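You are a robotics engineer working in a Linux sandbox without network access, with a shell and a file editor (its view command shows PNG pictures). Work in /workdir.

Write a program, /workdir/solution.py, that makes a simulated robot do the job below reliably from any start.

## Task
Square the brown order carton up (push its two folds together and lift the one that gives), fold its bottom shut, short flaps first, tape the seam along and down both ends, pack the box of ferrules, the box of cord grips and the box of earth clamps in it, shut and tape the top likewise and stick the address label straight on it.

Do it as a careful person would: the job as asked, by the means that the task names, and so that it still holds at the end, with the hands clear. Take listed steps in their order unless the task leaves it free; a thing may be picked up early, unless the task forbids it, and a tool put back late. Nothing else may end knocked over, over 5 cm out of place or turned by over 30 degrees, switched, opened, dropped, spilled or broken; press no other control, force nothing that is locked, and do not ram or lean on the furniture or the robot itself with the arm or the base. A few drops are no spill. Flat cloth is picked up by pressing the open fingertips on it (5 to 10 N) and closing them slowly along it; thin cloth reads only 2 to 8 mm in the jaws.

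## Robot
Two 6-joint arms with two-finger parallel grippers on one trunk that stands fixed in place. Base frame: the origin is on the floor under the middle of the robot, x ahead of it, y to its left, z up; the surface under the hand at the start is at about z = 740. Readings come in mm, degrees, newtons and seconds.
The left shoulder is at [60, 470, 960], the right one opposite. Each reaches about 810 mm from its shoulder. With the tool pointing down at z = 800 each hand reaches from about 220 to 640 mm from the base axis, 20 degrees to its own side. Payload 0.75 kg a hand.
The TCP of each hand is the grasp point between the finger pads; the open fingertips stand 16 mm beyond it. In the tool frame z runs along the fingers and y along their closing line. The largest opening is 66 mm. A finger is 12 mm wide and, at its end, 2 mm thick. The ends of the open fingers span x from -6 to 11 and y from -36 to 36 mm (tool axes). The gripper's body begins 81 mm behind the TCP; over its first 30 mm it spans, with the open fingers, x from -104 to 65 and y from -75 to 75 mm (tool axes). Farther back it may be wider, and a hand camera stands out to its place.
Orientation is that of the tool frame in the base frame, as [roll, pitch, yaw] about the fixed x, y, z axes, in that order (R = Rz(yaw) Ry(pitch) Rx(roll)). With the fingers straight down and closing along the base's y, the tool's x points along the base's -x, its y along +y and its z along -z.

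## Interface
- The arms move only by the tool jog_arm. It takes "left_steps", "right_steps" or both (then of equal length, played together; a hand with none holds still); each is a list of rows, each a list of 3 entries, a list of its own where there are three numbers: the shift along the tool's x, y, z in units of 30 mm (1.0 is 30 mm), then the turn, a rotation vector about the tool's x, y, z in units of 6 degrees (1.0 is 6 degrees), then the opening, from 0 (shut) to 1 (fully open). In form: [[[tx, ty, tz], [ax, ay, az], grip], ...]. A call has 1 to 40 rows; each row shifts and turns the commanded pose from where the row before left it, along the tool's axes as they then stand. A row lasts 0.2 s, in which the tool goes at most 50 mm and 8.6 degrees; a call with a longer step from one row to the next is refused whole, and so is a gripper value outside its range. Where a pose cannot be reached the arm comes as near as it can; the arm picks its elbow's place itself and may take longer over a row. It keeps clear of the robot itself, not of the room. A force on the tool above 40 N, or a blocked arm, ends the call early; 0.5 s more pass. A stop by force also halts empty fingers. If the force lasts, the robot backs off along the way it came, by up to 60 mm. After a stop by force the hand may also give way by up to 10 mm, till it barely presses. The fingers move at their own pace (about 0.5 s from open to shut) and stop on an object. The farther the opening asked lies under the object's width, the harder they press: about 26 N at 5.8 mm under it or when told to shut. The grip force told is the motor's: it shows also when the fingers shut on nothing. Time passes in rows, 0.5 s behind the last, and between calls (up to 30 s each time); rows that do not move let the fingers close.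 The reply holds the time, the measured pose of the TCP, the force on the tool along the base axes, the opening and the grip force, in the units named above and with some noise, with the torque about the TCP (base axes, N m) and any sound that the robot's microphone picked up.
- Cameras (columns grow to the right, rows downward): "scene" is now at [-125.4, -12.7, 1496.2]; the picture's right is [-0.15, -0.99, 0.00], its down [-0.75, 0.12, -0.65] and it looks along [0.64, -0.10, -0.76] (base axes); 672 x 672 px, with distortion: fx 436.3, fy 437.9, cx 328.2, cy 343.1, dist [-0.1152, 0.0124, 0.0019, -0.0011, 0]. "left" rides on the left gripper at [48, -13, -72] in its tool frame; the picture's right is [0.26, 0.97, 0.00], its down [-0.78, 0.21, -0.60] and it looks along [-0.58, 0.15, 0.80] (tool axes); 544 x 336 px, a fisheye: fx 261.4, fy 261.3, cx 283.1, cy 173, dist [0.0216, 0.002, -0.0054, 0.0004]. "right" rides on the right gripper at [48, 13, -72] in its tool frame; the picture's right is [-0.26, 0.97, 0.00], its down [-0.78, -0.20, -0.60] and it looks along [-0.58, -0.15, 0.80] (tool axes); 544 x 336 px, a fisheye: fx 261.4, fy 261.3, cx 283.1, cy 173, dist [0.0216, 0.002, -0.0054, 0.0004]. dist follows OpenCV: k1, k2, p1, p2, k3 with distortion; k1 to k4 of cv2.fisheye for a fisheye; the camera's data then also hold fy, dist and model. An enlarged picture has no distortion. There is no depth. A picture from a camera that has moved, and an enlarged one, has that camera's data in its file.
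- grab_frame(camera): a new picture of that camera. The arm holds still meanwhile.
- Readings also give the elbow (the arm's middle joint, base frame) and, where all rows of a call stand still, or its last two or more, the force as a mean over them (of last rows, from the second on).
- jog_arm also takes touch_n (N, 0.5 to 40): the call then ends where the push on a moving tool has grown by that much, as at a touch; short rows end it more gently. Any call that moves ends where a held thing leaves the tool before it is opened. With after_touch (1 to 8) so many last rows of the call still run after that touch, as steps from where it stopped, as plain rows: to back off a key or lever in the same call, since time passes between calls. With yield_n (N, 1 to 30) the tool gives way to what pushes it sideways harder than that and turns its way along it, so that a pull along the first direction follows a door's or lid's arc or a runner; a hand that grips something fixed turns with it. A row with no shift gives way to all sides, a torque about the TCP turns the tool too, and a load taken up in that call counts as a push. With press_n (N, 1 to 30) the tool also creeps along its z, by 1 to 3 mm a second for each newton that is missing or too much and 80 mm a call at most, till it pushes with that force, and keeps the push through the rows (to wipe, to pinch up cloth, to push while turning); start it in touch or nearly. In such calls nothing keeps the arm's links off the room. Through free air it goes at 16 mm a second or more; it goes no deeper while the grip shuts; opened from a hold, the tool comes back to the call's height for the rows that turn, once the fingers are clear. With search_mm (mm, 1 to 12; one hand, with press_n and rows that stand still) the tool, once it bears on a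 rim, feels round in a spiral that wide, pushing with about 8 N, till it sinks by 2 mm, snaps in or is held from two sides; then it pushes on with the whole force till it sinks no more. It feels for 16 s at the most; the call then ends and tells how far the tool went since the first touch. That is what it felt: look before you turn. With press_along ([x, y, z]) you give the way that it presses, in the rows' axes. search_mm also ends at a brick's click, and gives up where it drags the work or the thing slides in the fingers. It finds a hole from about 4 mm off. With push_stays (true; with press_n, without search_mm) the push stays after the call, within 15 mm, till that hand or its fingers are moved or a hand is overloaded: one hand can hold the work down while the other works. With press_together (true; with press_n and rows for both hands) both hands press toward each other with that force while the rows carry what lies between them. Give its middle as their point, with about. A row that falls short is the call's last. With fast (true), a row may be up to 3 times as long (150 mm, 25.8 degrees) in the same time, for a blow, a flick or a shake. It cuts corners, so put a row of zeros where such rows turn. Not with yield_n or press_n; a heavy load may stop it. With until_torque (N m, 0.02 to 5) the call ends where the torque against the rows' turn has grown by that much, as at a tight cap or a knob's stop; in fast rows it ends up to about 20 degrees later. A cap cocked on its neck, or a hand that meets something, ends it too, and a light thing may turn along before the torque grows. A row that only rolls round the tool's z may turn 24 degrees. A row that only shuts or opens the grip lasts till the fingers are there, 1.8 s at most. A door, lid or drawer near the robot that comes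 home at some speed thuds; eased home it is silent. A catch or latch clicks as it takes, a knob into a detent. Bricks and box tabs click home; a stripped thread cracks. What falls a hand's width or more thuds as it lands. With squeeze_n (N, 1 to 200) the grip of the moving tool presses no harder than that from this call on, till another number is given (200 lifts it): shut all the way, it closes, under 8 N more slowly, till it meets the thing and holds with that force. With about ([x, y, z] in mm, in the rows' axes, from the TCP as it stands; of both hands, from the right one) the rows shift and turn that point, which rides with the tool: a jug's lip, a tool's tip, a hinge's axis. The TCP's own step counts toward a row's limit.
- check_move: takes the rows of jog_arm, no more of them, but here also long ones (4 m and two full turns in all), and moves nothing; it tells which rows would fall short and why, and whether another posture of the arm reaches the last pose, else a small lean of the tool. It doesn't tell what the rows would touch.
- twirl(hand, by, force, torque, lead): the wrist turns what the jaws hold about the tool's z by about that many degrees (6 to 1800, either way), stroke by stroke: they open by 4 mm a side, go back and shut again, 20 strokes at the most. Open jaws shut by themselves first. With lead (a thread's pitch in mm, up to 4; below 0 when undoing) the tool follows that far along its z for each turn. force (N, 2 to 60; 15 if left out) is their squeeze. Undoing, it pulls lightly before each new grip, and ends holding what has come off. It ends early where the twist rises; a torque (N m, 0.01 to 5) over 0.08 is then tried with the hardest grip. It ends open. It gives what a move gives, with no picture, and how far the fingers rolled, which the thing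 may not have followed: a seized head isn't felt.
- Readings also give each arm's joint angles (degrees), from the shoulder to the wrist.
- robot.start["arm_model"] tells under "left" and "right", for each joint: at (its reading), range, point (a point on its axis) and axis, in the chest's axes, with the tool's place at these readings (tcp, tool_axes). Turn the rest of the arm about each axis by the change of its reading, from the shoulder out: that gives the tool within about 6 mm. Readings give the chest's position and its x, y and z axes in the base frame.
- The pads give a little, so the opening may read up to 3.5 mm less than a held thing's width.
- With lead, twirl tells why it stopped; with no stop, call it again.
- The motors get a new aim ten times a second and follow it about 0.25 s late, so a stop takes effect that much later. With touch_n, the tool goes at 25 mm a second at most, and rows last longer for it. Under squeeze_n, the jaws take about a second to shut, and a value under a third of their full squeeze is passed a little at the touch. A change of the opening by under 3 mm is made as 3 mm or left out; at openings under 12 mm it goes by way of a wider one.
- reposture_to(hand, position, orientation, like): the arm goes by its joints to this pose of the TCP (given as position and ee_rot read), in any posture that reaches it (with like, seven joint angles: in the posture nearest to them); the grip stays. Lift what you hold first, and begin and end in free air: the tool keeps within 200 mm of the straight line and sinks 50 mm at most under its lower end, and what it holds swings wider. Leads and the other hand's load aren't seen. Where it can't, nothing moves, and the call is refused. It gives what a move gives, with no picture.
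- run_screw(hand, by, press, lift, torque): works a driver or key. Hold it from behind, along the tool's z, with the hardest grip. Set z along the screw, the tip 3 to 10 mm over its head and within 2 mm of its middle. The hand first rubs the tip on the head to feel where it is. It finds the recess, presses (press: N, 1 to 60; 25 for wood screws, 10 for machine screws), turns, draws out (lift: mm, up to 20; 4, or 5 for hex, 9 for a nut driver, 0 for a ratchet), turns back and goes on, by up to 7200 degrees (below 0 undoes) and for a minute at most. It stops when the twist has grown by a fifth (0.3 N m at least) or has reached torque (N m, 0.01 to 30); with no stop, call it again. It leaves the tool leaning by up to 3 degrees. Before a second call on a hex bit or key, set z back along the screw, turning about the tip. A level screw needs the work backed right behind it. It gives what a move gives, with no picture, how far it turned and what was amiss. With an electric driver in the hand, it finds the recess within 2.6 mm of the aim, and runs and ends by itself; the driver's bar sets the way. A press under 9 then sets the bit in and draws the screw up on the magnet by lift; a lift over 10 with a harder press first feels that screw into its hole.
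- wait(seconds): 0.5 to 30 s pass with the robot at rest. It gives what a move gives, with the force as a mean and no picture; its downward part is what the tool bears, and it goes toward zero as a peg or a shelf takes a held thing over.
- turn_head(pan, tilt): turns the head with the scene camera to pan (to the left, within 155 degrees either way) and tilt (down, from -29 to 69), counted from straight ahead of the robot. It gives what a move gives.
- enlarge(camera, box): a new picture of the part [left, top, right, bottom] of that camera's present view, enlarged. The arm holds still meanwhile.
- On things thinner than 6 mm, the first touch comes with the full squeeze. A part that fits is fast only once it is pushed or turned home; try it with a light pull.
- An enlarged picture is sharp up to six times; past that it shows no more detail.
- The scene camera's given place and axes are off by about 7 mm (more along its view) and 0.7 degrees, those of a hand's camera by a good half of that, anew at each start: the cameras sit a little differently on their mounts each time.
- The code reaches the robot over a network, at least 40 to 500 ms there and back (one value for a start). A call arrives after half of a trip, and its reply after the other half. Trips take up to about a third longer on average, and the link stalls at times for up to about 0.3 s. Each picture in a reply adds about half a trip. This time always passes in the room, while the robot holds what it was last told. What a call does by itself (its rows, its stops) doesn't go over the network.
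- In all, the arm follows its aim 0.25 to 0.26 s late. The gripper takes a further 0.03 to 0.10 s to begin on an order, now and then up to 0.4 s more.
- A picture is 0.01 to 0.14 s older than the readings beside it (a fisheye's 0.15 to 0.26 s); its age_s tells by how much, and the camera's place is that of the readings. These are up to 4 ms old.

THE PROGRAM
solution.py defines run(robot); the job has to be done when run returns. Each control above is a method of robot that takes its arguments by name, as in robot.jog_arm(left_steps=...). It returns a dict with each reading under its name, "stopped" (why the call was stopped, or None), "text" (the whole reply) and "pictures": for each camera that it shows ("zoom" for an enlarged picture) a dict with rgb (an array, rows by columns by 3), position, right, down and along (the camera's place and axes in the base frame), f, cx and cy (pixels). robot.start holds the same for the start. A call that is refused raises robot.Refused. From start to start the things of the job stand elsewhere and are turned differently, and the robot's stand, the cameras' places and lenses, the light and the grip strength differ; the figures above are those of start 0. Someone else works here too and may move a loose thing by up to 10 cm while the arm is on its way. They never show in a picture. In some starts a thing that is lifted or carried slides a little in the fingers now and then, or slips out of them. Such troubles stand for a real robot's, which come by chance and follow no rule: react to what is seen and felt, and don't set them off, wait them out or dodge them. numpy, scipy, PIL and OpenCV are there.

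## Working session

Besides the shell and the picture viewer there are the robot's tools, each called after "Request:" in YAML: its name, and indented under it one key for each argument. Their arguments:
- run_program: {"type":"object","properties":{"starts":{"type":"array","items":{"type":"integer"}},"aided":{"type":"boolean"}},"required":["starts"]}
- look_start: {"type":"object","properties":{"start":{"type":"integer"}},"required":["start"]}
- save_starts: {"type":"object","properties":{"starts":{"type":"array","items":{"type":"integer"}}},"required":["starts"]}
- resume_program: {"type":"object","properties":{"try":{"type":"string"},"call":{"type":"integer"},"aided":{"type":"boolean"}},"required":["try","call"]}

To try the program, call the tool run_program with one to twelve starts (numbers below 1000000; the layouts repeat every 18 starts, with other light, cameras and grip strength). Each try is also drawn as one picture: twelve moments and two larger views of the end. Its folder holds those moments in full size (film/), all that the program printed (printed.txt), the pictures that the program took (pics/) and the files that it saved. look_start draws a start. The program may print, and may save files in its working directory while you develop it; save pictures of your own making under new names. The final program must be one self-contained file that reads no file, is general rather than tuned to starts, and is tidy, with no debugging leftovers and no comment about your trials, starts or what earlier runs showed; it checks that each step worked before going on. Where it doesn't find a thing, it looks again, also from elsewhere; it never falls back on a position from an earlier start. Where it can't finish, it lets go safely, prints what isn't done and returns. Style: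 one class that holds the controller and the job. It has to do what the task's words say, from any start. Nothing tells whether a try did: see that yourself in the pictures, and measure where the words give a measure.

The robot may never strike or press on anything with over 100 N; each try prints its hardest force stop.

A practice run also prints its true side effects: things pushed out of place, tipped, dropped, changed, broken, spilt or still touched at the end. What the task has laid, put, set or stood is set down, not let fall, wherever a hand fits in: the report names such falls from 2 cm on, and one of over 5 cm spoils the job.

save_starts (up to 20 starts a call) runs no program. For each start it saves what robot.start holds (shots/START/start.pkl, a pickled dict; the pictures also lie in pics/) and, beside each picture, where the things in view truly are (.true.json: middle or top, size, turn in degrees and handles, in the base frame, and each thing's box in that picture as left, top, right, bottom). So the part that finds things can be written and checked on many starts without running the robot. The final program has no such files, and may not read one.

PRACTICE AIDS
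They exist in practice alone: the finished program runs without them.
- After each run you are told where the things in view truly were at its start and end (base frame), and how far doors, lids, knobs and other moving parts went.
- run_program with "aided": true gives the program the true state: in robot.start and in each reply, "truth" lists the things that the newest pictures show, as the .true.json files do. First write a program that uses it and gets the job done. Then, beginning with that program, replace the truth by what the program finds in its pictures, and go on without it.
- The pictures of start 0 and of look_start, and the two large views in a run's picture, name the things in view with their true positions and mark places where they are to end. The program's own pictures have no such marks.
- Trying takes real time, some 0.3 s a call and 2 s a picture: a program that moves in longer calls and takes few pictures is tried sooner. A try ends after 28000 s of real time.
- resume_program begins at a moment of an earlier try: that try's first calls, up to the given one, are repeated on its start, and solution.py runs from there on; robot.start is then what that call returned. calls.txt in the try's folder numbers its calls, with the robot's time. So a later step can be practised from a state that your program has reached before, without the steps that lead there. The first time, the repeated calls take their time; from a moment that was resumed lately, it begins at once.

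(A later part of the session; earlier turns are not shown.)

Request:
run_program:
  starts: [0,1,2,3,4,5,7,8,9,11,12,16]
  aided: true

```text
start 0: the program ran to its end; ended at 833 s after 364 calls; force stops 0; side effects: none; picture: runs/092_start0/film.png
truly, at the start (base frame, mm): brown order carton middle [408.0, -176.0, 742.0], turned -93.0 degrees; box of ferrules middle [296.0, 17.0, 765.0], turned -86.0 degrees; brown order carton inside top [358.0, -173.0, 813.0], turned -93.0 degrees; box of cord grips middle [388.0, 19.0, 766.0], turned -93.0 degrees; box of earth clamps middle [480.0, 20.0, 764.0], turned -87.0 degrees; address label middle [476.0, 187.0, 815.0], turned -93.0 degrees; brown order carton back top flap middle [492.0, -320.0, 751.0], turned to 0.0 degrees (shut 90.0, open 0.0); brown order carton back wall middle [401.0, -315.0, 751.0], turned to 178.0 degrees (shut 90.0, open 0.0); order tray middle [388.0, 19.0, 745.0], turned -89.0 degrees; label feeder middle [509.0, 185.0, 777.0], turned -93.0 degrees; brown order carton back bottom flap middle [309.0, -311.0, 751.0], turned to 0.0 degrees (shut 90.0, open 0.0); brown order carton front top flap middle [499.0, -180.0, 742.0], turned to 0.0 degrees (shut 90.0, open 0.0); green tape gun middle [485.0, -535.0, 769.0], turned 3.0 degrees; brown order carton left top flap middle [497.0, -150.0, 748.0], turned to 0.0 degrees (shut 90.0, open 0.0); carton leaflet middle [693.0, -194.0, 873.0], turned -95.0 degrees; brown order carton left wall middle [409.0, -146.0, 748.0], turned to 2.0 degrees (shut 90.0, open 0.0)
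truly, at the end (base frame, mm): brown order carton middle [462.0, -104.0, 877.0], turned 150.0 degrees; box of ferrules middle [296.0, 17.0, 765.0], turned -86.0 degrees; brown order carton inside top [424.0, -170.0, 921.0], turned 150.0 degrees; box of cord grips middle [388.0, 19.0, 766.0], turned -93.0 degrees; box of earth clamps middle [480.0, 20.0, 764.0], turned -87.0 degrees; address label middle [476.0, 187.0, 815.0], turned -93.0 degrees; brown order carton back bottom flap middle [399.0, -198.0, 913.0], turned to 108.1 degrees (shut 90.0, open 0.0); brown order carton back wall middle [384.0, -225.0, 866.0], turned to 92.9 degrees (shut 90.0, open 0.0); brown order carton left bottom flap middle [503.0, -219.0, 958.0], turned to 8.4 degrees (shut 90.0, open 0.0); green tape gun middle [477.0, -536.0, 769.0], turned 6.0 degrees; brown order carton left wall middle [511.0, -216.0, 871.0], turned to 87.1 degrees (shut 90.0, open 0.0); brown order carton right bottom flap middle [311.0, -105.0, 949.0], turned to -43.0 degrees (shut 90.0, open 0.0); brown order carton front bottom flap middle [443.0, -137.0, 919.0], turned to 108.7 degrees (shut 90.0, open 0.0); brown order carton back top flap middle [389.0, -215.0, 775.0], turned to 5.0 degrees (shut 90.0, open 0.0); brown order carton right wall middle [335.0, -113.0, 871.0], turned to 87.1 degrees (shut 90.0, open 0.0); orange work t-shirt middle [573.0, 419.0, 780.0], its own corners (two of the hem, then the upper outer ends) [[451.0, 422.0, 742.0], [582.0, 431.0, 742.0], [475.0, 306.0, 749.0], [487.0, 483.0, 741.0]], the middle of its top edge [688.0, 393.0, 745.0], 14% lying open
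truly, parts that move: brown order carton back top flap turns from 90 (shut) to 0 (open) degrees: 0 at the start, 0 to 13.3 on the way, 5 at the end; brown order carton back wall turns from 90 (shut) to 0 (open) degrees: 178 at the start, 45 to 178 on the way, 92.9 at the end; brown order carton back bottom flap turns from 90 (shut) to 0 (open) degrees: 0 at the start, -10 to 121.4 on the way, 108.1 at the end; brown order carton front top flap turns from 90 (shut) to 0 (open) degrees: 0 at the start, -3 to 9.2 on the way, 0.9 at the end; brown order carton left top flap turns from 90 (shut) to 0 (open) degrees: 0 at the start, -0.6 to 0 on the way, -0.5 at the end; brown order carton left wall turns from 90 (shut) to 0 (open) degrees: 2 at the start, 2 to 135.1 on the way, 87.1 at the end; brown order carton front bottom flap turns from 90 (shut) to 0 (open) degrees: 0 at the start, -0.1 to 142.7 on the way, 108.7 at the end; brown order carton right bottom flap turns from 90 (shut) to 0 (open) degrees: -0 at the start, -76.5 to -0 on the way, -43 at the end
stage 4 real 1484
FAILED #301 the tape does not cover the seam and its end [('tape', 1299)]
FAILED #364 the left hand cannot reach [479. -75. 875.] [('shift', 1333), ('carry', 1315), ('approach', 511),

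start 1: the program ran to its end; ended at 691 s after 305 calls; force stops 4, the hardest at 40 N; side effects: none; picture: runs/092_start1/film.png
truly, at the start (base frame, mm): brown order carton middle [436.0, -50.0, 742.0], turned -93.0 degrees; box of ferrules middle [349.0, 165.0, 765.0], turned -87.0 degrees; brown order carton inside top [386.0, -48.0, 813.0], turned -93.0 degrees; box of cord grips middle [441.0, 165.0, 766.0], turned -94.0 degrees; box of earth clamps middle [533.0, 165.0, 764.0], turned -88.0 degrees; address label middle [519.0, 340.0, 815.0], turned -106.0 degrees; brown order carton left bottom flap middle [350.0, -16.0, 748.0], turned to 0.0 degrees (shut 90.0, open 0.0); brown order carton front bottom flap middle [345.0, -46.0, 742.0], turned to 0.0 degrees (shut 90.0, open 0.0); brown order carton back bottom flap middle [338.0, -186.0, 751.0], turned to 0.0 degrees (shut 90.0, open 0.0); brown order carton left wall middle [437.0, -20.0, 748.0], turned to 2.0 degrees (shut 90.0, open 0.0); brown order carton back wall middle [429.0, -190.0, 751.0], turned to 178.0 degrees (shut 90.0, open 0.0); brown order carton left top flap middle [525.0, -24.0, 748.0], turned to 0.0 degrees (shut 90.0, open 0.0); brown order carton front top flap middle [527.0, -55.0, 742.0], turned to 0.0 degrees (shut 90.0, open 0.0); brown order carton back top flap middle [520.0, -194.0, 751.0], turned to 0.0 degrees (shut 90.0, open 0.0); order tray middle [441.0, 165.0, 745.0], turned -90.0 degrees; green tape gun middle [459.0, -390.0, 769.0], turned 14.0 degrees
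truly, at the end (base frame, mm): brown order carton middle [363.0, -59.0, 866.0], turned 175.0 degrees; box of ferrules middle [349.0, 165.0, 765.0], turned -87.0 degrees; brown order carton inside top [357.0, -131.0, 916.0], turned 175.0 degrees; box of cord grips middle [441.0, 165.0, 766.0], turned -94.0 degrees; box of earth clamps middle [533.0, 165.0, 764.0], turned -88.0 degrees; address label middle [519.0, 340.0, 815.0], turned -106.0 degrees; brown order carton back bottom flap middle [347.0, -173.0, 944.0], turned to 53.2 degrees (shut 90.0, open 0.0); brown order carton back wall middle [345.0, -202.0, 866.0], turned to 92.8 degrees (shut 90.0, open 0.0); green tape gun middle [458.0, -395.0, 769.0], turned 13.0 degrees; brown order carton right bottom flap middle [288.0, -126.0, 919.0], turned to 88.9 degrees (shut 90.0, open 0.0); brown order carton left bottom flap middle [420.0, -134.0, 918.0], turned to 90.9 degrees (shut 90.0, open 0.0); brown order carton back top flap middle [345.0, -201.0, 775.0], turned to 0.5 degrees (shut 90.0, open 0.0); brown order carton front bottom flap middle [361.0, -88.0, 943.0], turned to 53.4 degrees (shut 90.0, open 0.0); brown order carton right wall middle [253.0, -122.0, 866.0], turned to 87.2 degrees (shut 90.0, open 0.0); label feeder middle [551.0, 331.0, 777.0], turned -106.0 degrees; brown order carton left wall middle [456.0, -139.0, 866.0], turned to 87.2 degrees (shut 90.0, open 0.0)
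truly, parts that move: brown order carton left bottom flap turns from 90 (shut) to 0 (open) degrees: 0 at the start, 0 to 159 on the way, 90.9 at the end; brown order carton front bottom flap turns from 90 (shut) to 0 (open) degrees: 0 at the start, -1.3 to 90.8 on the way, 53.4 at the end; brown order carton back bottom flap turns from 90 (shut) to 0 (open) degrees: 0 at the start, -10.4 to 90.4 on the way, 53.2 at the end; brown order carton left wall turns from 90 (shut) to 0 (open) degrees: 2 at the start, 2 to 135 on the way, 87.2 at the end; brown order carton back wall turns from 90 (shut) to 0 (open) degrees: 178 at the start, 45 to 178 on the way, 92.8 at the end; brown order carton left top flap turns from 90 (shut) to 0 (open) degrees: 0 at the start, 0 to 0 on the way, -0 at the end; brown order carton front top flap turns from 90 (shut) to 0 (open) degrees: 0 at the start, -1.1 to 6.9 on the way, 1.2 at the end; brown order carton back top flap turns from 90 (shut) to 0 (open) degrees: 0 at the start, -2.6 to 10.8 on the way, 0.5 at the end
stage 4 real 1158
FAILED #290 a hand was stopped [('tape', 1291), ('stroke', 1265), ('roll', 1251), ('move', 408)]
FAILED #291 a hand was stopped [('move', 408)]
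FAILED #292 a hand was stopped [('move', 408)]

start 2: the program ran to its end; ended at 412 s after 161 calls; force stops 0; side effects: none; picture: runs/092_start2/film.png
truly, at the start (base frame, mm): box of ferrules middle [350.0, 125.0, 765.0], turned -87.0 degrees; brown order carton inside top [411.0, -90.0, 813.0], turned -91.0 degrees; box of cord grips middle [442.0, 125.0, 766.0], turned -94.0 degrees; box of earth clamps middle [534.0, 126.0, 764.0], turned -88.0 degrees; address label middle [511.0, 276.0, 815.0], turned -90.0 degrees; brown order carton left bottom flap middle [374.0, -59.0, 748.0], turned to 0.0 degrees (shut 90.0, open 0.0); brown order carton front bottom flap middle [370.0, -89.0, 742.0], turned to 0.0 degrees (shut 90.0, open 0.0); brown order carton back bottom flap middle [366.0, -229.0, 751.0], turned to 0.0 degrees (shut 90.0, open 0.0); brown order carton left wall middle [462.0, -61.0, 748.0], turned to 2.0 degrees (shut 90.0, open 0.0); order tray middle [442.0, 125.0, 745.0], turned -90.0 degrees; brown order carton back wall middle [458.0, -231.0, 751.0], turned to 178.0 degrees (shut 90.0, open 0.0); brown order carton left top flap middle [549.0, -63.0, 748.0], turned to 0.0 degrees (shut 90.0, open 0.0); brown order carton front top flap middle [552.0, -93.0, 742.0], turned to 0.0 degrees (shut 90.0, open 0.0); label feeder middle [544.0, 277.0, 777.0], turned -90.0 degrees; brown order carton back top flap middle [549.0, -233.0, 751.0], turned to 0.0 degrees (shut 90.0, open 0.0)
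truly, at the end (base frame, mm): brown order carton middle [382.0, -79.0, 866.0], turned 171.0 degrees; box of ferrules middle [350.0, 125.0, 765.0], turned -87.0 degrees; brown order carton inside top [371.0, -150.0, 916.0], turned 171.0 degrees; box of cord grips middle [442.0, 125.0, 766.0], turned -94.0 degrees; box of earth clamps middle [534.0, 126.0, 764.0], turned -88.0 degrees; address label middle [511.0, 276.0, 815.0], turned -90.0 degrees; brown order carton back bottom flap middle [354.0, -220.0, 958.0], turned to 0.1 degrees (shut 90.0, open 0.0); brown order carton back wall middle [354.0, -220.0, 866.0], turned to 92.5 degrees (shut 90.0, open 0.0); green tape gun middle [469.0, -474.0, 769.0], turned 14.0 degrees; brown order carton right bottom flap middle [303.0, -141.0, 920.0], turned to 86.7 degrees (shut 90.0, open 0.0); brown order carton left bottom flap middle [434.0, -159.0, 918.0], turned to 91.0 degrees (shut 90.0, open 0.0); brown order carton back top flap middle [354.0, -220.0, 775.0], turned to 1.0 degrees (shut 90.0, open 0.0); brown order carton right wall middle [268.0, -134.0, 866.0], turned to 87.5 degrees (shut 90.0, open 0.0); brown order carton left wall middle [469.0, -166.0, 866.0], turned to 87.5 degrees (shut 90.0, open 0.0); brown order carton front bottom flap middle [382.0, -79.0, 958.0], turned to 0.1 degrees (shut 90.0, open 0.0); label feeder middle [544.0, 277.0, 777.0], turned -90.0 degrees
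truly, parts that move: brown order carton left bottom flap turns from 90 (shut) to 0 (open) degrees: 0 at the start, 0 to 159.1 on the way, 91 at the end; brown order carton front bottom flap turns from 90 (shut) to 0 (open) degrees: 0 at the start, 0 to 0.1 on the way, 0.1 at the end; brown order carton back bottom flap turns from 90 (shut) to 0 (open) degrees: 0 at the start, -9.6 to 4.7 on the way, 0.1 at the end; brown order carton left wall turns from 90 (shut) to 0 (open) degrees: 2 at the start, 2 to 135 on the way, 87.5 at the end; brown order carton back wall turns from 90 (shut) to 0 (open) degrees: 178 at the start, 45 to 178 on the way, 92.5 at the end; brown order carton left top flap turns from 90 (shut) to 0 (open) degrees: 0 at the start, 0 to 0 on the way, -0 at the end; brown order carton front top flap turns from 90 (shut) to 0 (open) degrees: 0 at the start, 0 to 2.1 on the way, 1.1 at the end; brown order carton back top flap turns from 90 (shut) to 0 (open) degrees: 0 at the start, 0 to 2.3 on the way, 1 at the end
stage 3 real 797
FAILED #151 a short flap stands too high [('fold_flaps', 1128)]
FAILED #161 a short flap stands too high [('fold_flaps', 1128)]

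start 3: the program ran to its end; ended at 402 s after 160 calls; force stops 0; side effects: none; picture: runs/092_start3/film.png
truly, at the start (base frame, mm): brown order carton middle [385.0, -100.0, 742.0], turned -75.0 degrees; box of ferrules middle [299.0, 115.0, 765.0], turned -87.0 degrees; brown order carton inside top [337.0, -113.0, 813.0], turned -75.0 degrees; box of cord grips middle [391.0, 115.0, 766.0], turned -94.0 degrees; box of earth clamps middle [483.0, 115.0, 764.0], turned -88.0 degrees; address label middle [470.0, 266.0, 815.0], turned -87.0 degrees; order tray middle [391.0, 115.0, 745.0], turned -90.0 degrees; brown order carton left bottom flap middle [293.0, -93.0, 748.0], turned to 0.0 degrees (shut 90.0, open 0.0); brown order carton front bottom flap middle [297.0, -124.0, 742.0], turned to 0.0 degrees (shut 90.0, open 0.0); brown order carton left wall middle [377.0, -71.0, 748.0], turned to 2.0 degrees (shut 90.0, open 0.0); label feeder middle [503.0, 268.0, 777.0], turned -87.0 degrees; brown order carton left top flap middle [462.0, -48.0, 748.0], turned to 0.0 degrees (shut 90.0, open 0.0); brown order carton back bottom flap middle [333.0, -259.0, 751.0], turned to 0.0 degrees (shut 90.0, open 0.0); brown order carton front top flap middle [473.0, -76.0, 742.0], turned to 0.0 degrees (shut 90.0, open 0.0); brown order carton back wall middle [421.0, -235.0, 751.0], turned to 178.0 degrees (shut 90.0, open 0.0); brown order carton back top flap middle [510.0, -211.0, 751.0], turned to 0.0 degrees (shut 90.0, open 0.0)
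truly, at the end (base frame, mm): brown order carton middle [393.0, -81.0, 866.0], turned 167.0 degrees; box of ferrules middle [299.0, 115.0, 765.0], turned -87.0 degrees; brown order carton inside top [377.0, -151.0, 916.0], turned 167.0 degrees; box of cord grips middle [391.0, 115.0, 766.0], turned -94.0 degrees; box of earth clamps middle [483.0, 115.0, 764.0], turned -88.0 degrees; address label middle [470.0, 266.0, 815.0], turned -87.0 degrees; brown order carton back bottom flap middle [356.0, -220.0, 958.0], turned to -0.1 degrees (shut 90.0, open 0.0); brown order carton back wall middle [356.0, -219.0, 866.0], turned to 92.5 degrees (shut 90.0, open 0.0); brown order carton right bottom flap middle [309.0, -137.0, 921.0], turned to 86.1 degrees (shut 90.0, open 0.0); brown order carton left bottom flap middle [439.0, -163.0, 920.0], turned to 86.5 degrees (shut 90.0, open 0.0); green tape gun middle [511.0, -467.0, 769.0], turned 3.0 degrees; brown order carton back top flap middle [356.0, -219.0, 775.0], turned to 1.0 degrees (shut 90.0, open 0.0); brown order carton left wall middle [474.0, -172.0, 866.0], turned to 87.5 degrees (shut 90.0, open 0.0); brown order carton right wall middle [275.0, -128.0, 866.0], turned to 87.5 degrees (shut 90.0, open 0.0); orange work t-shirt middle [573.0, 519.0, 780.0], its own corners (two of the hem, then the upper outer ends) [[451.0, 522.0, 742.0], [582.0, 531.0, 742.0], [475.0, 406.0, 749.0], [488.0, 583.0, 741.0]], the middle of its top edge [688.0, 493.0, 745.0], 14% lying open; label feeder middle [503.0, 268.0, 777.0], turned -87.0 degrees
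truly, parts that move: brown order carton left bottom flap turns from 90 (shut) to 0 (open) degrees: 0 at the start, -0.1 to 154.8 on the way, 86.5 at the end; brown order carton front bottom flap turns from 90 (shut) to 0 (open) degrees: 0 at the start, 0 to 0.1 on the way, 0.1 at the end; brown order carton left wall turns from 90 (shut) to 0 (open) degrees: 2 at the start, 2 to 135 on the way, 87.5 at the end; brown order carton left top flap turns from 90 (shut) to 0 (open) degrees: 0 at the start, 0 to 0 on the way, 0 at the end; brown order carton back bottom flap turns from 90 (shut) to 0 (open) degrees: 0 at the start, -9.6 to 6.4 on the way, -0.1 at the end; brown order carton front top flap turns from 90 (shut) to 0 (open) degrees: 0 at the start, 0 to 2.3 on the way, 0.9 at the end; brown order carton back wall turns from 90 (shut) to 0 (open) degrees: 178 at the start, 45 to 178 on the way, 92.5 at the end; brown order carton back top flap turns from 90 (shut) to 0 (open) degrees: 0 at the start, 0 to 3.1 on the way, 1 at the end
stage 3 real 786
FAILED #147 a short flap stands too high [('fold_flaps', 1128)]
FAILED #160 a short flap stands too high [('fold_flaps', 1128)]

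start 4: the program ran to its end; ended at 436 s after 172 calls; force stops 0; side effects: none; picture: runs/092_start4/film.png
truly, at the start (base frame, mm): box of ferrules middle [399.0, 15.0, 765.0], turned -87.0 degrees; brown order carton inside top [464.0, -184.0, 813.0], turned -88.0 degrees; box of cord grips middle [491.0, 15.0, 766.0], turned -94.0 degrees; box of earth clamps middle [583.0, 15.0, 764.0], turned -88.0 degrees; address label middle [609.0, 164.0, 815.0], turned -86.0 degrees; brown order carton front bottom flap middle [422.0, -186.0, 742.0], turned to 0.0 degrees (shut 90.0, open 0.0); brown order carton left bottom flap middle [425.0, -155.0, 748.0], turned to 0.0 degrees (shut 90.0, open 0.0); brown order carton back bottom flap middle [426.0, -325.0, 751.0], turned to 0.0 degrees (shut 90.0, open 0.0); brown order carton left wall middle [512.0, -153.0, 748.0], turned to 2.0 degrees (shut 90.0, open 0.0); brown order carton back wall middle [517.0, -323.0, 751.0], turned to 178.0 degrees (shut 90.0, open 0.0); brown order carton left top flap middle [600.0, -151.0, 748.0], turned to 0.0 degrees (shut 90.0, open 0.0); brown order carton front top flap middle [605.0, -181.0, 742.0], turned to 0.0 degrees (shut 90.0, open 0.0); brown order carton back top flap middle [608.0, -320.0, 751.0], turned to 0.0 degrees (shut 90.0, open 0.0); order tray middle [491.0, 15.0, 745.0], turned -90.0 degrees; carton leaflet middle [787.0, -183.0, 873.0], turned -80.0 degrees; green tape gun middle [590.0, -551.0, 769.0], turned 3.0 degrees
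truly, at the end (base frame, mm): brown order carton middle [407.0, -75.0, 866.0], turned 176.0 degrees; box of ferrules middle [399.0, 15.0, 765.0], turned -87.0 degrees; brown order carton inside top [401.0, -147.0, 916.0], turned 176.0 degrees; box of cord grips middle [491.0, 15.0, 766.0], turned -94.0 degrees; box of earth clamps middle [583.0, 15.0, 764.0], turned -88.0 degrees; address label middle [609.0, 164.0, 815.0], turned -86.0 degrees; brown order carton back bottom flap middle [389.0, -219.0, 958.0], turned to -1.3 degrees (shut 90.0, open 0.0); brown order carton back wall middle [389.0, -218.0, 866.0], turned to 92.8 degrees (shut 90.0, open 0.0); brown order carton right bottom flap middle [328.0, -143.0, 935.0], turned to 61.5 degrees (shut 90.0, open 0.0); brown order carton left bottom flap middle [464.0, -150.0, 919.0], turned to 88.9 degrees (shut 90.0, open 0.0); brown order carton right wall middle [297.0, -139.0, 866.0], turned to 87.2 degrees (shut 90.0, open 0.0); brown order carton back top flap middle [390.0, -217.0, 775.0], turned to 1.6 degrees (shut 90.0, open 0.0); brown order carton front bottom flap middle [407.0, -75.0, 958.0], turned to 0.1 degrees (shut 90.0, open 0.0); brown order carton left wall middle [500.0, -155.0, 866.0], turned to 87.2 degrees (shut 90.0, open 0.0); green tape gun middle [590.0, -551.0, 769.0], turned 3.0 degrees; brown order carton right top flap middle [297.0, -139.0, 779.0], turned to -0.0 degrees (shut 90.0, open 0.0)
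truly, parts that move: brown order carton front bottom flap turns from 90 (shut) to 0 (open) degrees: 0 at the start, 0 to 0.2 on the way, 0.1 at the end; brown order carton left bottom flap turns from 90 (shut) to 0 (open) degrees: 0 at the start, 0 to 156 on the way, 88.9 at the end; brown order carton back bottom flap turns from 90 (shut) to 0 (open) degrees: 0 at the start, -10 to 7.4 on the way, -1.3 at the end; brown order carton left wall turns from 90 (shut) to 0 (open) degrees: 2 at the start, 2 to 135.1 on the way, 87.2 at the end; brown order carton back wall turns from 90 (shut) to 0 (open) degrees: 178 at the start, 45 to 178 on the way, 92.8 at the end; brown order carton left top flap turns from 90 (shut) to 0 (open) degrees: 0 at the start, 0 to 0 on the way, 0 at the end; brown order carton front top flap turns from 90 (shut) to 0 (open) degrees: 0 at the start, 0 to 1.5 on the way, 0.7 at the end; brown order carton back top flap turns from 90 (shut) to 0 (open) degrees: 0 at the start, 0 to 3.4 on the way, 1.6 at the end
stage 3 real 785
FAILED #158 a short flap stands too high [('fold_flaps', 1128)]
FAILED #172 a short flap stands too high [('fold_flaps', 1128)]

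start 5: the program ran to its end; ended at 354 s after 150 calls; force stops 0; side effects: none; picture: runs/092_start5/film.png
truly, at the start (base frame, mm): brown order carton middle [473.0, -53.0, 742.0], turned -110.0 degrees; box of ferrules middle [562.0, 168.0, 765.0], turned 92.0 degrees; brown order carton inside top [427.0, -36.0, 813.0], turned -110.0 degrees; box of cord grips middle [470.0, 170.0, 766.0], turned 85.0 degrees; box of earth clamps middle [378.0, 173.0, 764.0], turned 91.0 degrees; address label middle [459.0, 330.0, 815.0], turned -90.0 degrees; brown order carton back bottom flap middle [340.0, -154.0, 751.0], turned to 0.0 degrees (shut 90.0, open 0.0); brown order carton front bottom flap middle [387.0, -22.0, 742.0], turned to 0.0 degrees (shut 90.0, open 0.0); label feeder middle [492.0, 330.0, 777.0], turned -90.0 degrees; brown order carton left bottom flap middle [401.0, 5.0, 748.0], turned to 0.0 degrees (shut 90.0, open 0.0); brown order carton back wall middle [426.0, -185.0, 751.0], turned to 178.0 degrees (shut 90.0, open 0.0); brown order carton left wall middle [483.0, -24.0, 748.0], turned to 2.0 degrees (shut 90.0, open 0.0); order tray middle [470.0, 170.0, 745.0], turned 89.0 degrees; brown order carton back top flap middle [513.0, -215.0, 751.0], turned to 0.0 degrees (shut 90.0, open 0.0); brown order carton front top flap middle [559.0, -83.0, 742.0], turned to 0.0 degrees (shut 90.0, open 0.0); brown order carton left top flap middle [566.0, -54.0, 748.0], turned to 0.0 degrees (shut 90.0, open 0.0)
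truly, at the end (base frame, mm): brown order carton middle [384.0, -92.0, 866.0], turned 169.0 degrees; box of ferrules middle [562.0, 168.0, 765.0], turned 92.0 degrees; brown order carton inside top [371.0, -162.0, 916.0], turned 169.0 degrees; box of cord grips middle [470.0, 170.0, 766.0], turned 85.0 degrees; box of earth clamps middle [378.0, 173.0, 764.0], turned 91.0 degrees; address label middle [459.0, 330.0, 815.0], turned -90.0 degrees; brown order carton back bottom flap middle [352.0, -232.0, 958.0], turned to -0.8 degrees (shut 90.0, open 0.0); brown order carton back wall middle [353.0, -232.0, 866.0], turned to 92.3 degrees (shut 90.0, open 0.0); green tape gun middle [454.0, -431.0, 769.0], turned 1.0 degrees; brown order carton right bottom flap middle [303.0, -151.0, 922.0], turned to 83.1 degrees (shut 90.0, open 0.0); brown order carton left bottom flap middle [434.0, -173.0, 921.0], turned to 85.4 degrees (shut 90.0, open 0.0); label feeder middle [492.0, 330.0, 777.0], turned -90.0 degrees; brown order carton back top flap middle [353.0, -231.0, 775.0], turned to 1.0 degrees (shut 90.0, open 0.0); brown order carton right wall middle [268.0, -143.0, 866.0], turned to 87.7 degrees (shut 90.0, open 0.0); brown order carton left wall middle [468.0, -181.0, 866.0], turned to 87.7 degrees (shut 90.0, open 0.0); orange work t-shirt middle [573.0, 569.0, 780.0], its own corners (two of the hem, then the upper outer ends) [[451.0, 572.0, 742.0], [582.0, 581.0, 742.0], [475.0, 456.0, 749.0], [488.0, 633.0, 741.0]], the middle of its top edge [688.0, 543.0, 745.0], 14% lying open
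truly, parts that move: brown order carton back bottom flap turns from 90 (shut) to 0 (open) degrees: 0 at the start, -11.4 to 9.2 on the way, -0.8 at the end; brown order carton front bottom flap turns from 90 (shut) to 0 (open) degrees: 0 at the start, 0 to 0.1 on the way, 0.1 at the end; brown order carton left bottom flap turns from 90 (shut) to 0 (open) degrees: 0 at the start, 0 to 153.2 on the way, 85.4 at the end; brown order carton back wall turns from 90 (shut) to 0 (open) degrees: 178 at the start, 45 to 178 on the way, 92.3 at the end; brown order carton left wall turns from 90 (shut) to 0 (open) degrees: 2 at the start, 2 to 135 on the way, 87.7 at the end; brown order carton back top flap turns from 90 (shut) to 0 (open) degrees: 0 at the start, -0.2 to 4.5 on the way, 1 at the end; brown order carton front top flap turns from 90 (shut) to 0 (open) degrees: 0 at the start, 0 to 1.8 on the way, 0.8 at the end; brown order carton left top flap turns from 90 (shut) to 0 (open) degrees: 0 at the start, 0 to 0 on the way, 0 at the end
stage 3 real 658
FAILED #141 a short flap stands too high [('fold_flaps', 1128)]
FAILED #150 a short flap stands too high [('fold_flaps', 1128)]

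start 7: the program ran to its end; ended at 350 s after 155 calls; force stops 1, the hardest at 47 N; side effects: none; picture: runs/092_start7/film.png
truly, at the start (base frame, mm): box of ferrules middle [299.0, 65.0, 765.0], turned -87.0 degrees; brown order carton inside top [399.0, -137.0, 813.0], turned -95.0 degrees; box of cord grips middle [391.0, 65.0, 766.0], turned -94.0 degrees; box of earth clamps middle [483.0, 65.0, 764.0], turned -88.0 degrees; address label middle [477.0, 228.0, 815.0], turned -87.0 degrees; order tray middle [391.0, 65.0, 745.0], turned -90.0 degrees; brown order carton back bottom flap middle [346.0, -273.0, 751.0], turned to 0.0 degrees (shut 90.0, open 0.0); brown order carton back wall middle [437.0, -281.0, 751.0], turned to 178.0 degrees (shut 90.0, open 0.0); brown order carton front bottom flap middle [357.0, -134.0, 742.0], turned to 0.0 degrees (shut 90.0, open 0.0); brown order carton left bottom flap middle [364.0, -104.0, 748.0], turned to 0.0 degrees (shut 90.0, open 0.0); label feeder middle [510.0, 230.0, 777.0], turned -87.0 degrees; brown order carton left wall middle [451.0, -112.0, 748.0], turned to 2.0 degrees (shut 90.0, open 0.0); brown order carton back top flap middle [528.0, -288.0, 751.0], turned to 0.0 degrees (shut 90.0, open 0.0); brown order carton front top flap middle [539.0, -149.0, 742.0], turned to 0.0 degrees (shut 90.0, open 0.0); brown order carton left top flap middle [538.0, -119.0, 748.0], turned to 0.0 degrees (shut 90.0, open 0.0); green tape gun middle [421.0, -535.0, 769.0], turned 1.0 degrees
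truly, at the end (base frame, mm): brown order carton middle [339.0, -27.0, 866.0], turned 169.0 degrees; box of ferrules middle [299.0, 65.0, 765.0], turned -87.0 degrees; brown order carton inside top [325.0, -98.0, 916.0], turned 169.0 degrees; box of cord grips middle [391.0, 65.0, 766.0], turned -94.0 degrees; box of earth clamps middle [483.0, 65.0, 764.0], turned -88.0 degrees; address label middle [477.0, 228.0, 815.0], turned -87.0 degrees; brown order carton back bottom flap middle [306.0, -167.0, 958.0], turned to 0.6 degrees (shut 90.0, open 0.0); green tape gun middle [421.0, -535.0, 769.0], turned 1.0 degrees; brown order carton back wall middle [306.0, -167.0, 866.0], turned to 92.3 degrees (shut 90.0, open 0.0); brown order carton left bottom flap middle [394.0, -110.0, 939.0], turned to 53.4 degrees (shut 90.0, open 0.0); orange work t-shirt middle [573.0, 469.0, 780.0], its own corners (two of the hem, then the upper outer ends) [[451.0, 472.0, 742.0], [582.0, 481.0, 742.0], [475.0, 356.0, 749.0], [487.0, 533.0, 741.0]], the middle of its top edge [688.0, 443.0, 745.0], 14% lying open; brown order carton right bottom flap middle [257.0, -85.0, 921.0], turned to 84.6 degrees (shut 90.0, open 0.0); brown order carton back top flap middle [305.0, -171.0, 775.0], turned to -6.9 degrees (shut 90.0, open 0.0); brown order carton left wall middle [422.0, -117.0, 866.0], turned to 87.7 degrees (shut 90.0, open 0.0); label feeder middle [510.0, 230.0, 777.0], turned -87.0 degrees
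truly, parts that move: brown order carton back bottom flap turns from 90 (shut) to 0 (open) degrees: 0 at the start, -10.7 to 7.6 on the way, 0.6 at the end; brown order carton back wall turns from 90 (shut) to 0 (open) degrees: 178 at the start, 45 to 178 on the way, 92.3 at the end; brown order carton front bottom flap turns from 90 (shut) to 0 (open) degrees: 0 at the start, 0 to 0.1 on the way, 0.1 at the end; brown order carton left bottom flap turns from 90 (shut) to 0 (open) degrees: 0 at the start, 0 to 106.3 on the way, 53.4 at the end; brown order carton left wall turns from 90 (shut) to 0 (open) degrees: 2 at the start, 2 to 135.1 on the way, 87.7 at the end; brown order carton back top flap turns from 90 (shut) to 0 (open) degrees: 0 at the start, -11.7 to 2.7 on the way, -6.9 at the end; brown order carton front top flap turns from 90 (shut) to 0 (open) degrees: 0 at the start, 0 to 16.2 on the way, 16.2 at the end; brown order carton left top flap turns from 90 (shut) to 0 (open) degrees: 0 at the start, 0 to 0.2 on the way, 0.2 at the end
stage 3 real 658
FAILED #152 a hand was stopped [('fold_flaps', 1131), ('wedge', 1105), ('move', 408)]
FAILED #152 the right hand cannot reach [ 289. -162. 1084.] [('move', 404)]
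FAILED #152 the right hand cannot reach [ 290. -157. 1043.] [('move', 404)]

start 8: the program ran to its end; ended at 530 s after 232 calls; force stops 0; side effects: none; picture: runs/092_start8/film.png
truly, at the start (base frame, mm): brown order carton middle [483.0, -46.0, 742.0], turned -95.0 degrees; box of ferrules middle [349.0, 167.0, 765.0], turned -83.0 degrees; brown order carton inside top [433.0, -42.0, 813.0], turned -95.0 degrees; box of cord grips middle [441.0, 173.0, 766.0], turned -90.0 degrees; box of earth clamps middle [533.0, 178.0, 764.0], turned -84.0 degrees; address label middle [542.0, 338.0, 815.0], turned -90.0 degrees; label feeder middle [575.0, 338.0, 777.0], turned -90.0 degrees; order tray middle [441.0, 173.0, 745.0], turned -86.0 degrees; brown order carton left bottom flap middle [398.0, -8.0, 748.0], turned to 0.0 degrees (shut 90.0, open 0.0); brown order carton front bottom flap middle [392.0, -38.0, 742.0], turned to 0.0 degrees (shut 90.0, open 0.0); brown order carton back bottom flap middle [379.0, -177.0, 751.0], turned to 0.0 degrees (shut 90.0, open 0.0); brown order carton left wall middle [485.0, -16.0, 748.0], turned to 2.0 degrees (shut 90.0, open 0.0); brown order carton back wall middle [470.0, -186.0, 751.0], turned to 178.0 degrees (shut 90.0, open 0.0); orange work t-shirt middle [623.0, 569.0, 780.0], its own corners (two of the hem, then the upper outer ends) [[501.0, 572.0, 742.0], [632.0, 581.0, 742.0], [525.0, 456.0, 749.0], [538.0, 633.0, 741.0]], the middle of its top edge [738.0, 543.0, 745.0], 14% lying open; brown order carton left top flap middle [573.0, -25.0, 748.0], turned to 0.0 degrees (shut 90.0, open 0.0); brown order carton front top flap middle [574.0, -55.0, 742.0], turned to 0.0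 degrees (shut 90.0, open 0.0)
truly, at the end (base frame, mm): brown order carton middle [364.0, -86.0, 866.0], turned 172.0 degrees; box of ferrules middle [349.0, 167.0, 765.0], turned -83.0 degrees; brown order carton inside top [354.0, -157.0, 916.0], turned 172.0 degrees; box of cord grips middle [441.0, 173.0, 766.0], turned -90.0 degrees; box of earth clamps middle [533.0, 178.0, 764.0], turned -84.0 degrees; address label middle [542.0, 338.0, 815.0], turned -90.0 degrees; brown order carton back bottom flap middle [347.0, -192.0, 922.0], turned to 90.4 degrees (shut 90.0, open 0.0); brown order carton back wall middle [342.0, -228.0, 866.0], turned to 91.1 degrees (shut 90.0, open 0.0); brown order carton right bottom flap middle [287.0, -149.0, 918.0], turned to 90.4 degrees (shut 90.0, open 0.0); brown order carton left bottom flap middle [419.0, -165.0, 918.0], turned to 90.8 degrees (shut 90.0, open 0.0); brown order carton front bottom flap middle [359.0, -121.0, 922.0], turned to 90.4 degrees (shut 90.0, open 0.0); brown order carton back top flap middle [342.0, -227.0, 775.0], turned to 1.6 degrees (shut 90.0, open 0.0); brown order carton right wall middle [252.0, -143.0, 866.0], turned to 88.9 degrees (shut 90.0, open 0.0); brown order carton left wall middle [454.0, -170.0, 866.0], turned to 88.9 degrees (shut 90.0, open 0.0); label feeder middle [575.0, 338.0, 777.0], turned -90.0 degrees; brown order carton right top flap middle [252.0, -143.0, 779.0], turned to -0.0 degrees (shut 90.0, open 0.0)
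truly, parts that move: brown order carton left bottom flap turns from 90 (shut) to 0 (open) degrees: 0 at the start, 0 to 156.6 on the way, 90.8 at the end; brown order carton front bottom flap turns from 90 (shut) to 0 (open) degrees: 0 at the start, 0 to 90.6 on the way, 90.4 at the end; brown order carton back bottom flap turns from 90 (shut) to 0 (open) degrees: 0 at the start, -10.5 to 90.9 on the way, 90.4 at the end; brown order carton left wall turns from 90 (shut) to 0 (open) degrees: 2 at the start, 2 to 135 on the way, 88.9 at the end; brown order carton back wall turns from 90 (shut) to 0 (open) degrees: 178 at the start, 45 to 178 on the way, 91.1 at the end; brown order carton left top flap turns from 90 (shut) to 0 (open) degrees: 0 at the start, 0 to 0 on the way, -0 at the end; brown order carton front top flap turns from 90 (shut) to 0 (open) degrees: 0 at the start, -2.7 to 5.6 on the way, 0.2 at the end; brown order carton right bottom flap turns from 90 (shut) to 0 (open) degrees: -0 at the start, -0 to 152.8 on the way, 90.4 at the end
stage 4 real 951
FAILED #135 a short flap stands too high [('fold_flaps', 1128)]
FAILED #229 the tape gun is not to be seen [('tape', 1287), ('take_gun', 1164), ('see_gun', 1161)]
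FAILED #232 the tape gun is not to be seen [('tape', 1287), ('take_gun', 1164), ('see_gun', 1161)]

start 9: the program ran to its end; ended at 402 s after 171 calls; force stops 0; side effects: none; picture: runs/092_start9/film.png
truly, at the start (base frame, mm): brown order carton middle [414.0, -98.0, 742.0], turned -88.0 degrees; box of ferrules middle [299.0, 115.0, 765.0], turned -87.0 degrees; brown order carton inside top [365.0, -99.0, 813.0], turned -88.0 degrees; box of cord grips middle [391.0, 115.0, 766.0], turned -94.0 degrees; box of earth clamps middle [483.0, 115.0, 764.0], turned -88.0 degrees; address label middle [495.0, 262.0, 815.0], turned -91.0 degrees; brown order carton left bottom flap middle [326.0, -70.0, 748.0], turned to 0.0 degrees (shut 90.0, open 0.0); brown order carton front bottom flap middle [323.0, -100.0, 742.0], turned to 0.0 degrees (shut 90.0, open 0.0); brown order carton left wall middle [413.0, -67.0, 748.0], turned to 2.0 degrees (shut 90.0, open 0.0); brown order carton back bottom flap middle [327.0, -240.0, 751.0], turned to 0.0 degrees (shut 90.0, open 0.0); order tray middle [391.0, 115.0, 745.0], turned -90.0 degrees; brown order carton back wall middle [419.0, -237.0, 751.0], turned to 178.0 degrees (shut 90.0, open 0.0); brown order carton left top flap middle [501.0, -65.0, 748.0], turned to 0.0 degrees (shut 90.0, open 0.0); brown order carton front top flap middle [506.0, -95.0, 742.0], turned to 0.0 degrees (shut 90.0, open 0.0); brown order carton back top flap middle [510.0, -235.0, 751.0], turned to 0.0 degrees (shut 90.0, open 0.0); label feeder middle [528.0, 262.0, 777.0], turned -91.0 degrees
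truly, at the end (base frame, mm): brown order carton middle [387.0, -60.0, 866.0], turned 172.0 degrees; box of ferrules middle [299.0, 115.0, 765.0], turned -87.0 degrees; brown order carton inside top [377.0, -131.0, 916.0], turned 172.0 degrees; box of cord grips middle [391.0, 115.0, 766.0], turned -94.0 degrees; box of earth clamps middle [483.0, 115.0, 764.0], turned -88.0 degrees; address label middle [495.0, 262.0, 815.0], turned -91.0 degrees; brown order carton back bottom flap middle [361.0, -202.0, 958.0], turned to -1.3 degrees (shut 90.0, open 0.0); brown order carton back wall middle [361.0, -201.0, 866.0], turned to 92.7 degrees (shut 90.0, open 0.0); green tape gun middle [474.0, -473.0, 769.0], turned 14.0 degrees; brown order carton right bottom flap middle [308.0, -123.0, 920.0], turned to 86.6 degrees (shut 90.0, open 0.0); brown order carton left bottom flap middle [440.0, -138.0, 921.0], turned to 85.3 degrees (shut 90.0, open 0.0); brown order carton back top flap middle [361.0, -201.0, 775.0], turned to 0.4 degrees (shut 90.0, open 0.0); orange work t-shirt middle [573.0, 519.0, 780.0], its own corners (two of the hem, then the upper outer ends) [[451.0, 522.0, 742.0], [582.0, 531.0, 742.0], [475.0, 406.0, 749.0], [488.0, 583.0, 741.0]], the middle of its top edge [688.0, 493.0, 745.0], 14% lying open; brown order carton right wall middle [273.0, -116.0, 866.0], turned to 87.3 degrees (shut 90.0, open 0.0); brown order carton left wall middle [475.0, -144.0, 866.0], turned to 87.3 degrees (shut 90.0, open 0.0); label feeder middle [528.0, 262.0, 777.0], turned -91.0 degrees
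truly, parts that move: brown order carton left bottom flap turns from 90 (shut) to 0 (open) degrees: 0 at the start, 0 to 152.2 on the way, 85.3 at the end; brown order carton front bottom flap turns from 90 (shut) to 0 (open) degrees: 0 at the start, 0 to 0.1 on the way, 0.1 at the end; brown order carton left wall turns from 90 (shut) to 0 (open) degrees: 2 at the start, 2 to 135 on the way, 87.3 at the end; brown order carton back bottom flap turns from 90 (shut) to 0 (open) degrees: 0 at the start, -10.5 to 9.3 on the way, -1.3 at the end; brown order carton back wall turns from 90 (shut) to 0 (open) degrees: 178 at the start, 45 to 178 on the way, 92.7 at the end; brown order carton left top flap turns from 90 (shut) to 0 (open) degrees: 0 at the start, 0 to 0 on the way, 0 at the end; brown order carton front top flap turns from 90 (shut) to 0 (open) degrees: 0 at the start, 0 to 2 on the way, 0.7 at the end; brown order carton back top flap turns from 90 (shut) to 0 (open) degrees: 0 at the start, 0 to 4.6 on the way, 0.4 at the end
stage 3 real 742
FAILED #160 a short flap stands too high [('fold_flaps', 1128)]
FAILED #171 a short flap stands too high [('fold_flaps', 1128)]

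start 11: the program ran to its end; ended at 399 s after 177 calls; force stops 0; side effects: none; picture: runs/092_start11/film.png
truly, at the start (base frame, mm): brown order carton middle [381.0, -2.0, 742.0], turned -110.0 degrees; box of ferrules middle [299.0, 215.0, 765.0], turned -87.0 degrees; brown order carton inside top [335.0, 15.0, 813.0], turned -110.0 degrees; box of cord grips middle [391.0, 215.0, 766.0], turned -94.0 degrees; box of earth clamps middle [483.0, 215.0, 764.0], turned -88.0 degrees; address label middle [508.0, 385.0, 815.0], turned -93.0 degrees; label feeder middle [541.0, 383.0, 777.0], turned -93.0 degrees; brown order carton back bottom flap middle [247.0, -101.0, 751.0], turned to 0.0 degrees (shut 90.0, open 0.0); brown order carton front bottom flap middle [296.0, 30.0, 742.0], turned to 0.0 degrees (shut 90.0, open 0.0); brown order carton back wall middle [333.0, -133.0, 751.0], turned to 178.0 degrees (shut 90.0, open 0.0); brown order carton left bottom flap middle [310.0, 57.0, 748.0], turned to 0.0 degrees (shut 90.0, open 0.0); order tray middle [391.0, 215.0, 745.0], turned -90.0 degrees; brown order carton left wall middle [392.0, 26.0, 748.0], turned to 2.0 degrees (shut 90.0, open 0.0); brown order carton back top flap middle [418.0, -165.0, 751.0], turned to 0.0 degrees (shut 90.0, open 0.0); brown order carton left top flap middle [474.0, -4.0, 748.0], turned to 0.0 degrees (shut 90.0, open 0.0); brown order carton front top flap middle [467.0, -34.0, 742.0], turned to 0.0 degrees (shut 90.0, open 0.0)
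truly, at the end (base frame, mm): brown order carton middle [394.0, -73.0, 866.0], turned 168.0 degrees; box of ferrules middle [299.0, 215.0, 765.0], turned -87.0 degrees; brown order carton inside top [378.0, -143.0, 916.0], turned 168.0 degrees; box of cord grips middle [391.0, 215.0, 766.0], turned -94.0 degrees; box of earth clamps middle [483.0, 215.0, 764.0], turned -88.0 degrees; address label middle [508.0, 385.0, 815.0], turned -93.0 degrees; brown order carton back bottom flap middle [357.0, -213.0, 958.0], turned to -1.3 degrees (shut 90.0, open 0.0); brown order carton back wall middle [357.0, -212.0, 866.0], turned to 92.6 degrees (shut 90.0, open 0.0); green tape gun middle [421.0, -370.0, 769.0], turned 3.0 degrees; brown order carton right bottom flap middle [306.0, -129.0, 936.0], turned to 60.8 degrees (shut 90.0, open 0.0); brown order carton left bottom flap middle [440.0, -156.0, 920.0], turned to 87.1 degrees (shut 90.0, open 0.0); brown order carton back top flap middle [357.0, -211.0, 775.0], turned to 1.7 degrees (shut 90.0, open 0.0); brown order carton left wall middle [475.0, -165.0, 866.0], turned to 87.4 degrees (shut 90.0, open 0.0); brown order carton right wall middle [276.0, -121.0, 866.0], turned to 87.4 degrees (shut 90.0, open 0.0); label feeder middle [541.0, 383.0, 777.0], turned -93.0 degrees; brown order carton front bottom flap middle [394.0, -73.0, 958.0], turned to -0.3 degrees (shut 90.0, open 0.0)
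truly, parts that move: brown order carton back bottom flap turns from 90 (shut) to 0 (open) degrees: 0 at the start, -10.9 to 7.6 on the way, -1.3 at the end; brown order carton front bottom flap turns from 90 (shut) to 0 (open) degrees: 0 at the start, -0.4 to 0.1 on the way, -0.3 at the end; brown order carton back wall turns from 90 (shut) to 0 (open) degrees: 178 at the start, 45 to 178 on the way, 92.6 at the end; brown order carton left bottom flap turns from 90 (shut) to 0 (open) degrees: 0 at the start, 0 to 157 on the way, 87.1 at the end; brown order carton left wall turns from 90 (shut) to 0 (open) degrees: 2 at the start, 2 to 135 on the way, 87.4 at the end; brown order carton back top flap turns from 90 (shut) to 0 (open) degrees: 0 at the start, -0.2 to 3.6 on the way, 1.7 at the end; brown order carton left top flap turns from 90 (shut) to 0 (open) degrees: 0 at the start, 0 to 0 on the way, 0 at the end; brown order carton front top flap turns from 90 (shut) to 0 (open) degrees: 0 at the start, 0 to 2 on the way, 0.6 at the end
stage 3 real 798
FAILED #164 a short flap stands too high [('fold_flaps', 1128)]
FAILED #177 a short flap stands too high [('fold_flaps', 1128)]

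start 12: the program ran to its end; ended at 559 s after 227 calls; force stops 0; side effects: none; picture: runs/092_start12/film.png
truly, at the start (base frame, mm): brown order carton middle [454.0, -141.0, 742.0], turned -79.0 degrees; box of ferrules middle [346.0, 65.0, 765.0], turned -87.0 degrees; brown order carton inside top [405.0, -150.0, 813.0], turned -79.0 degrees; box of cord grips middle [438.0, 64.0, 766.0], turned -94.0 degrees; box of earth clamps middle [530.0, 64.0, 764.0], turned -88.0 degrees; address label middle [511.0, 224.0, 815.0], turned -59.0 degrees; order tray middle [438.0, 64.0, 745.0], turned -90.0 degrees; label feeder middle [540.0, 241.0, 777.0], turned -59.0 degrees; brown order carton left wall middle [448.0, -111.0, 748.0], turned to 2.0 degrees (shut 90.0, open 0.0); brown order carton left bottom flap middle [362.0, -127.0, 748.0], turned to 0.0 degrees (shut 90.0, open 0.0); brown order carton front bottom flap middle [364.0, -157.0, 742.0], turned to 0.0 degrees (shut 90.0, open 0.0); brown order carton left top flap middle [534.0, -95.0, 748.0], turned to 0.0 degrees (shut 90.0, open 0.0); brown order carton back bottom flap middle [390.0, -295.0, 751.0], turned to 0.0 degrees (shut 90.0, open 0.0); brown order carton front top flap middle [544.0, -124.0, 742.0], turned to 0.0 degrees (shut 90.0, open 0.0); brown order carton back wall middle [480.0, -278.0, 751.0], turned to 178.0 degrees (shut 90.0, open 0.0); brown order carton back top flap middle [569.0, -262.0, 751.0], turned to 0.0 degrees (shut 90.0, open 0.0)
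truly, at the end (base frame, mm): brown order carton middle [418.0, -132.0, 866.0], turned 140.0 degrees; box of ferrules middle [346.0, 65.0, 765.0], turned -87.0 degrees; brown order carton inside top [372.0, -186.0, 916.0], turned 140.0 degrees; box of cord grips middle [438.0, 64.0, 766.0], turned -94.0 degrees; box of earth clamps middle [530.0, 64.0, 764.0], turned -88.0 degrees; address label middle [511.0, 224.0, 815.0], turned -59.0 degrees; brown order carton back bottom flap middle [326.0, -242.0, 958.0], turned to -0.9 degrees (shut 90.0, open 0.0); brown order carton left bottom flap middle [423.0, -229.0, 920.0], turned to 87.0 degrees (shut 90.0, open 0.0); brown order carton back wall middle [326.0, -241.0, 866.0], turned to 89.9 degrees (shut 90.0, open 0.0); brown order carton left wall middle [450.0, -252.0, 866.0], turned to 90.0 degrees (shut 90.0, open 0.0); green tape gun middle [468.0, -475.0, 769.0], turned 8.0 degrees; brown order carton front bottom flap middle [400.0, -153.0, 943.0], turned to 54.1 degrees (shut 90.0, open 0.0); brown order carton right bottom flap middle [322.0, -144.0, 920.0], turned to 87.2 degrees (shut 90.0, open 0.0); brown order carton back top flap middle [325.0, -242.0, 775.0], turned to -0.6 degrees (shut 90.0, open 0.0); brown order carton left top flap middle [449.0, -252.0, 779.0], turned to 1.0 degrees (shut 90.0, open 0.0); brown order carton right wall middle [294.0, -121.0, 866.0], turned to 90.0 degrees (shut 90.0, open 0.0)
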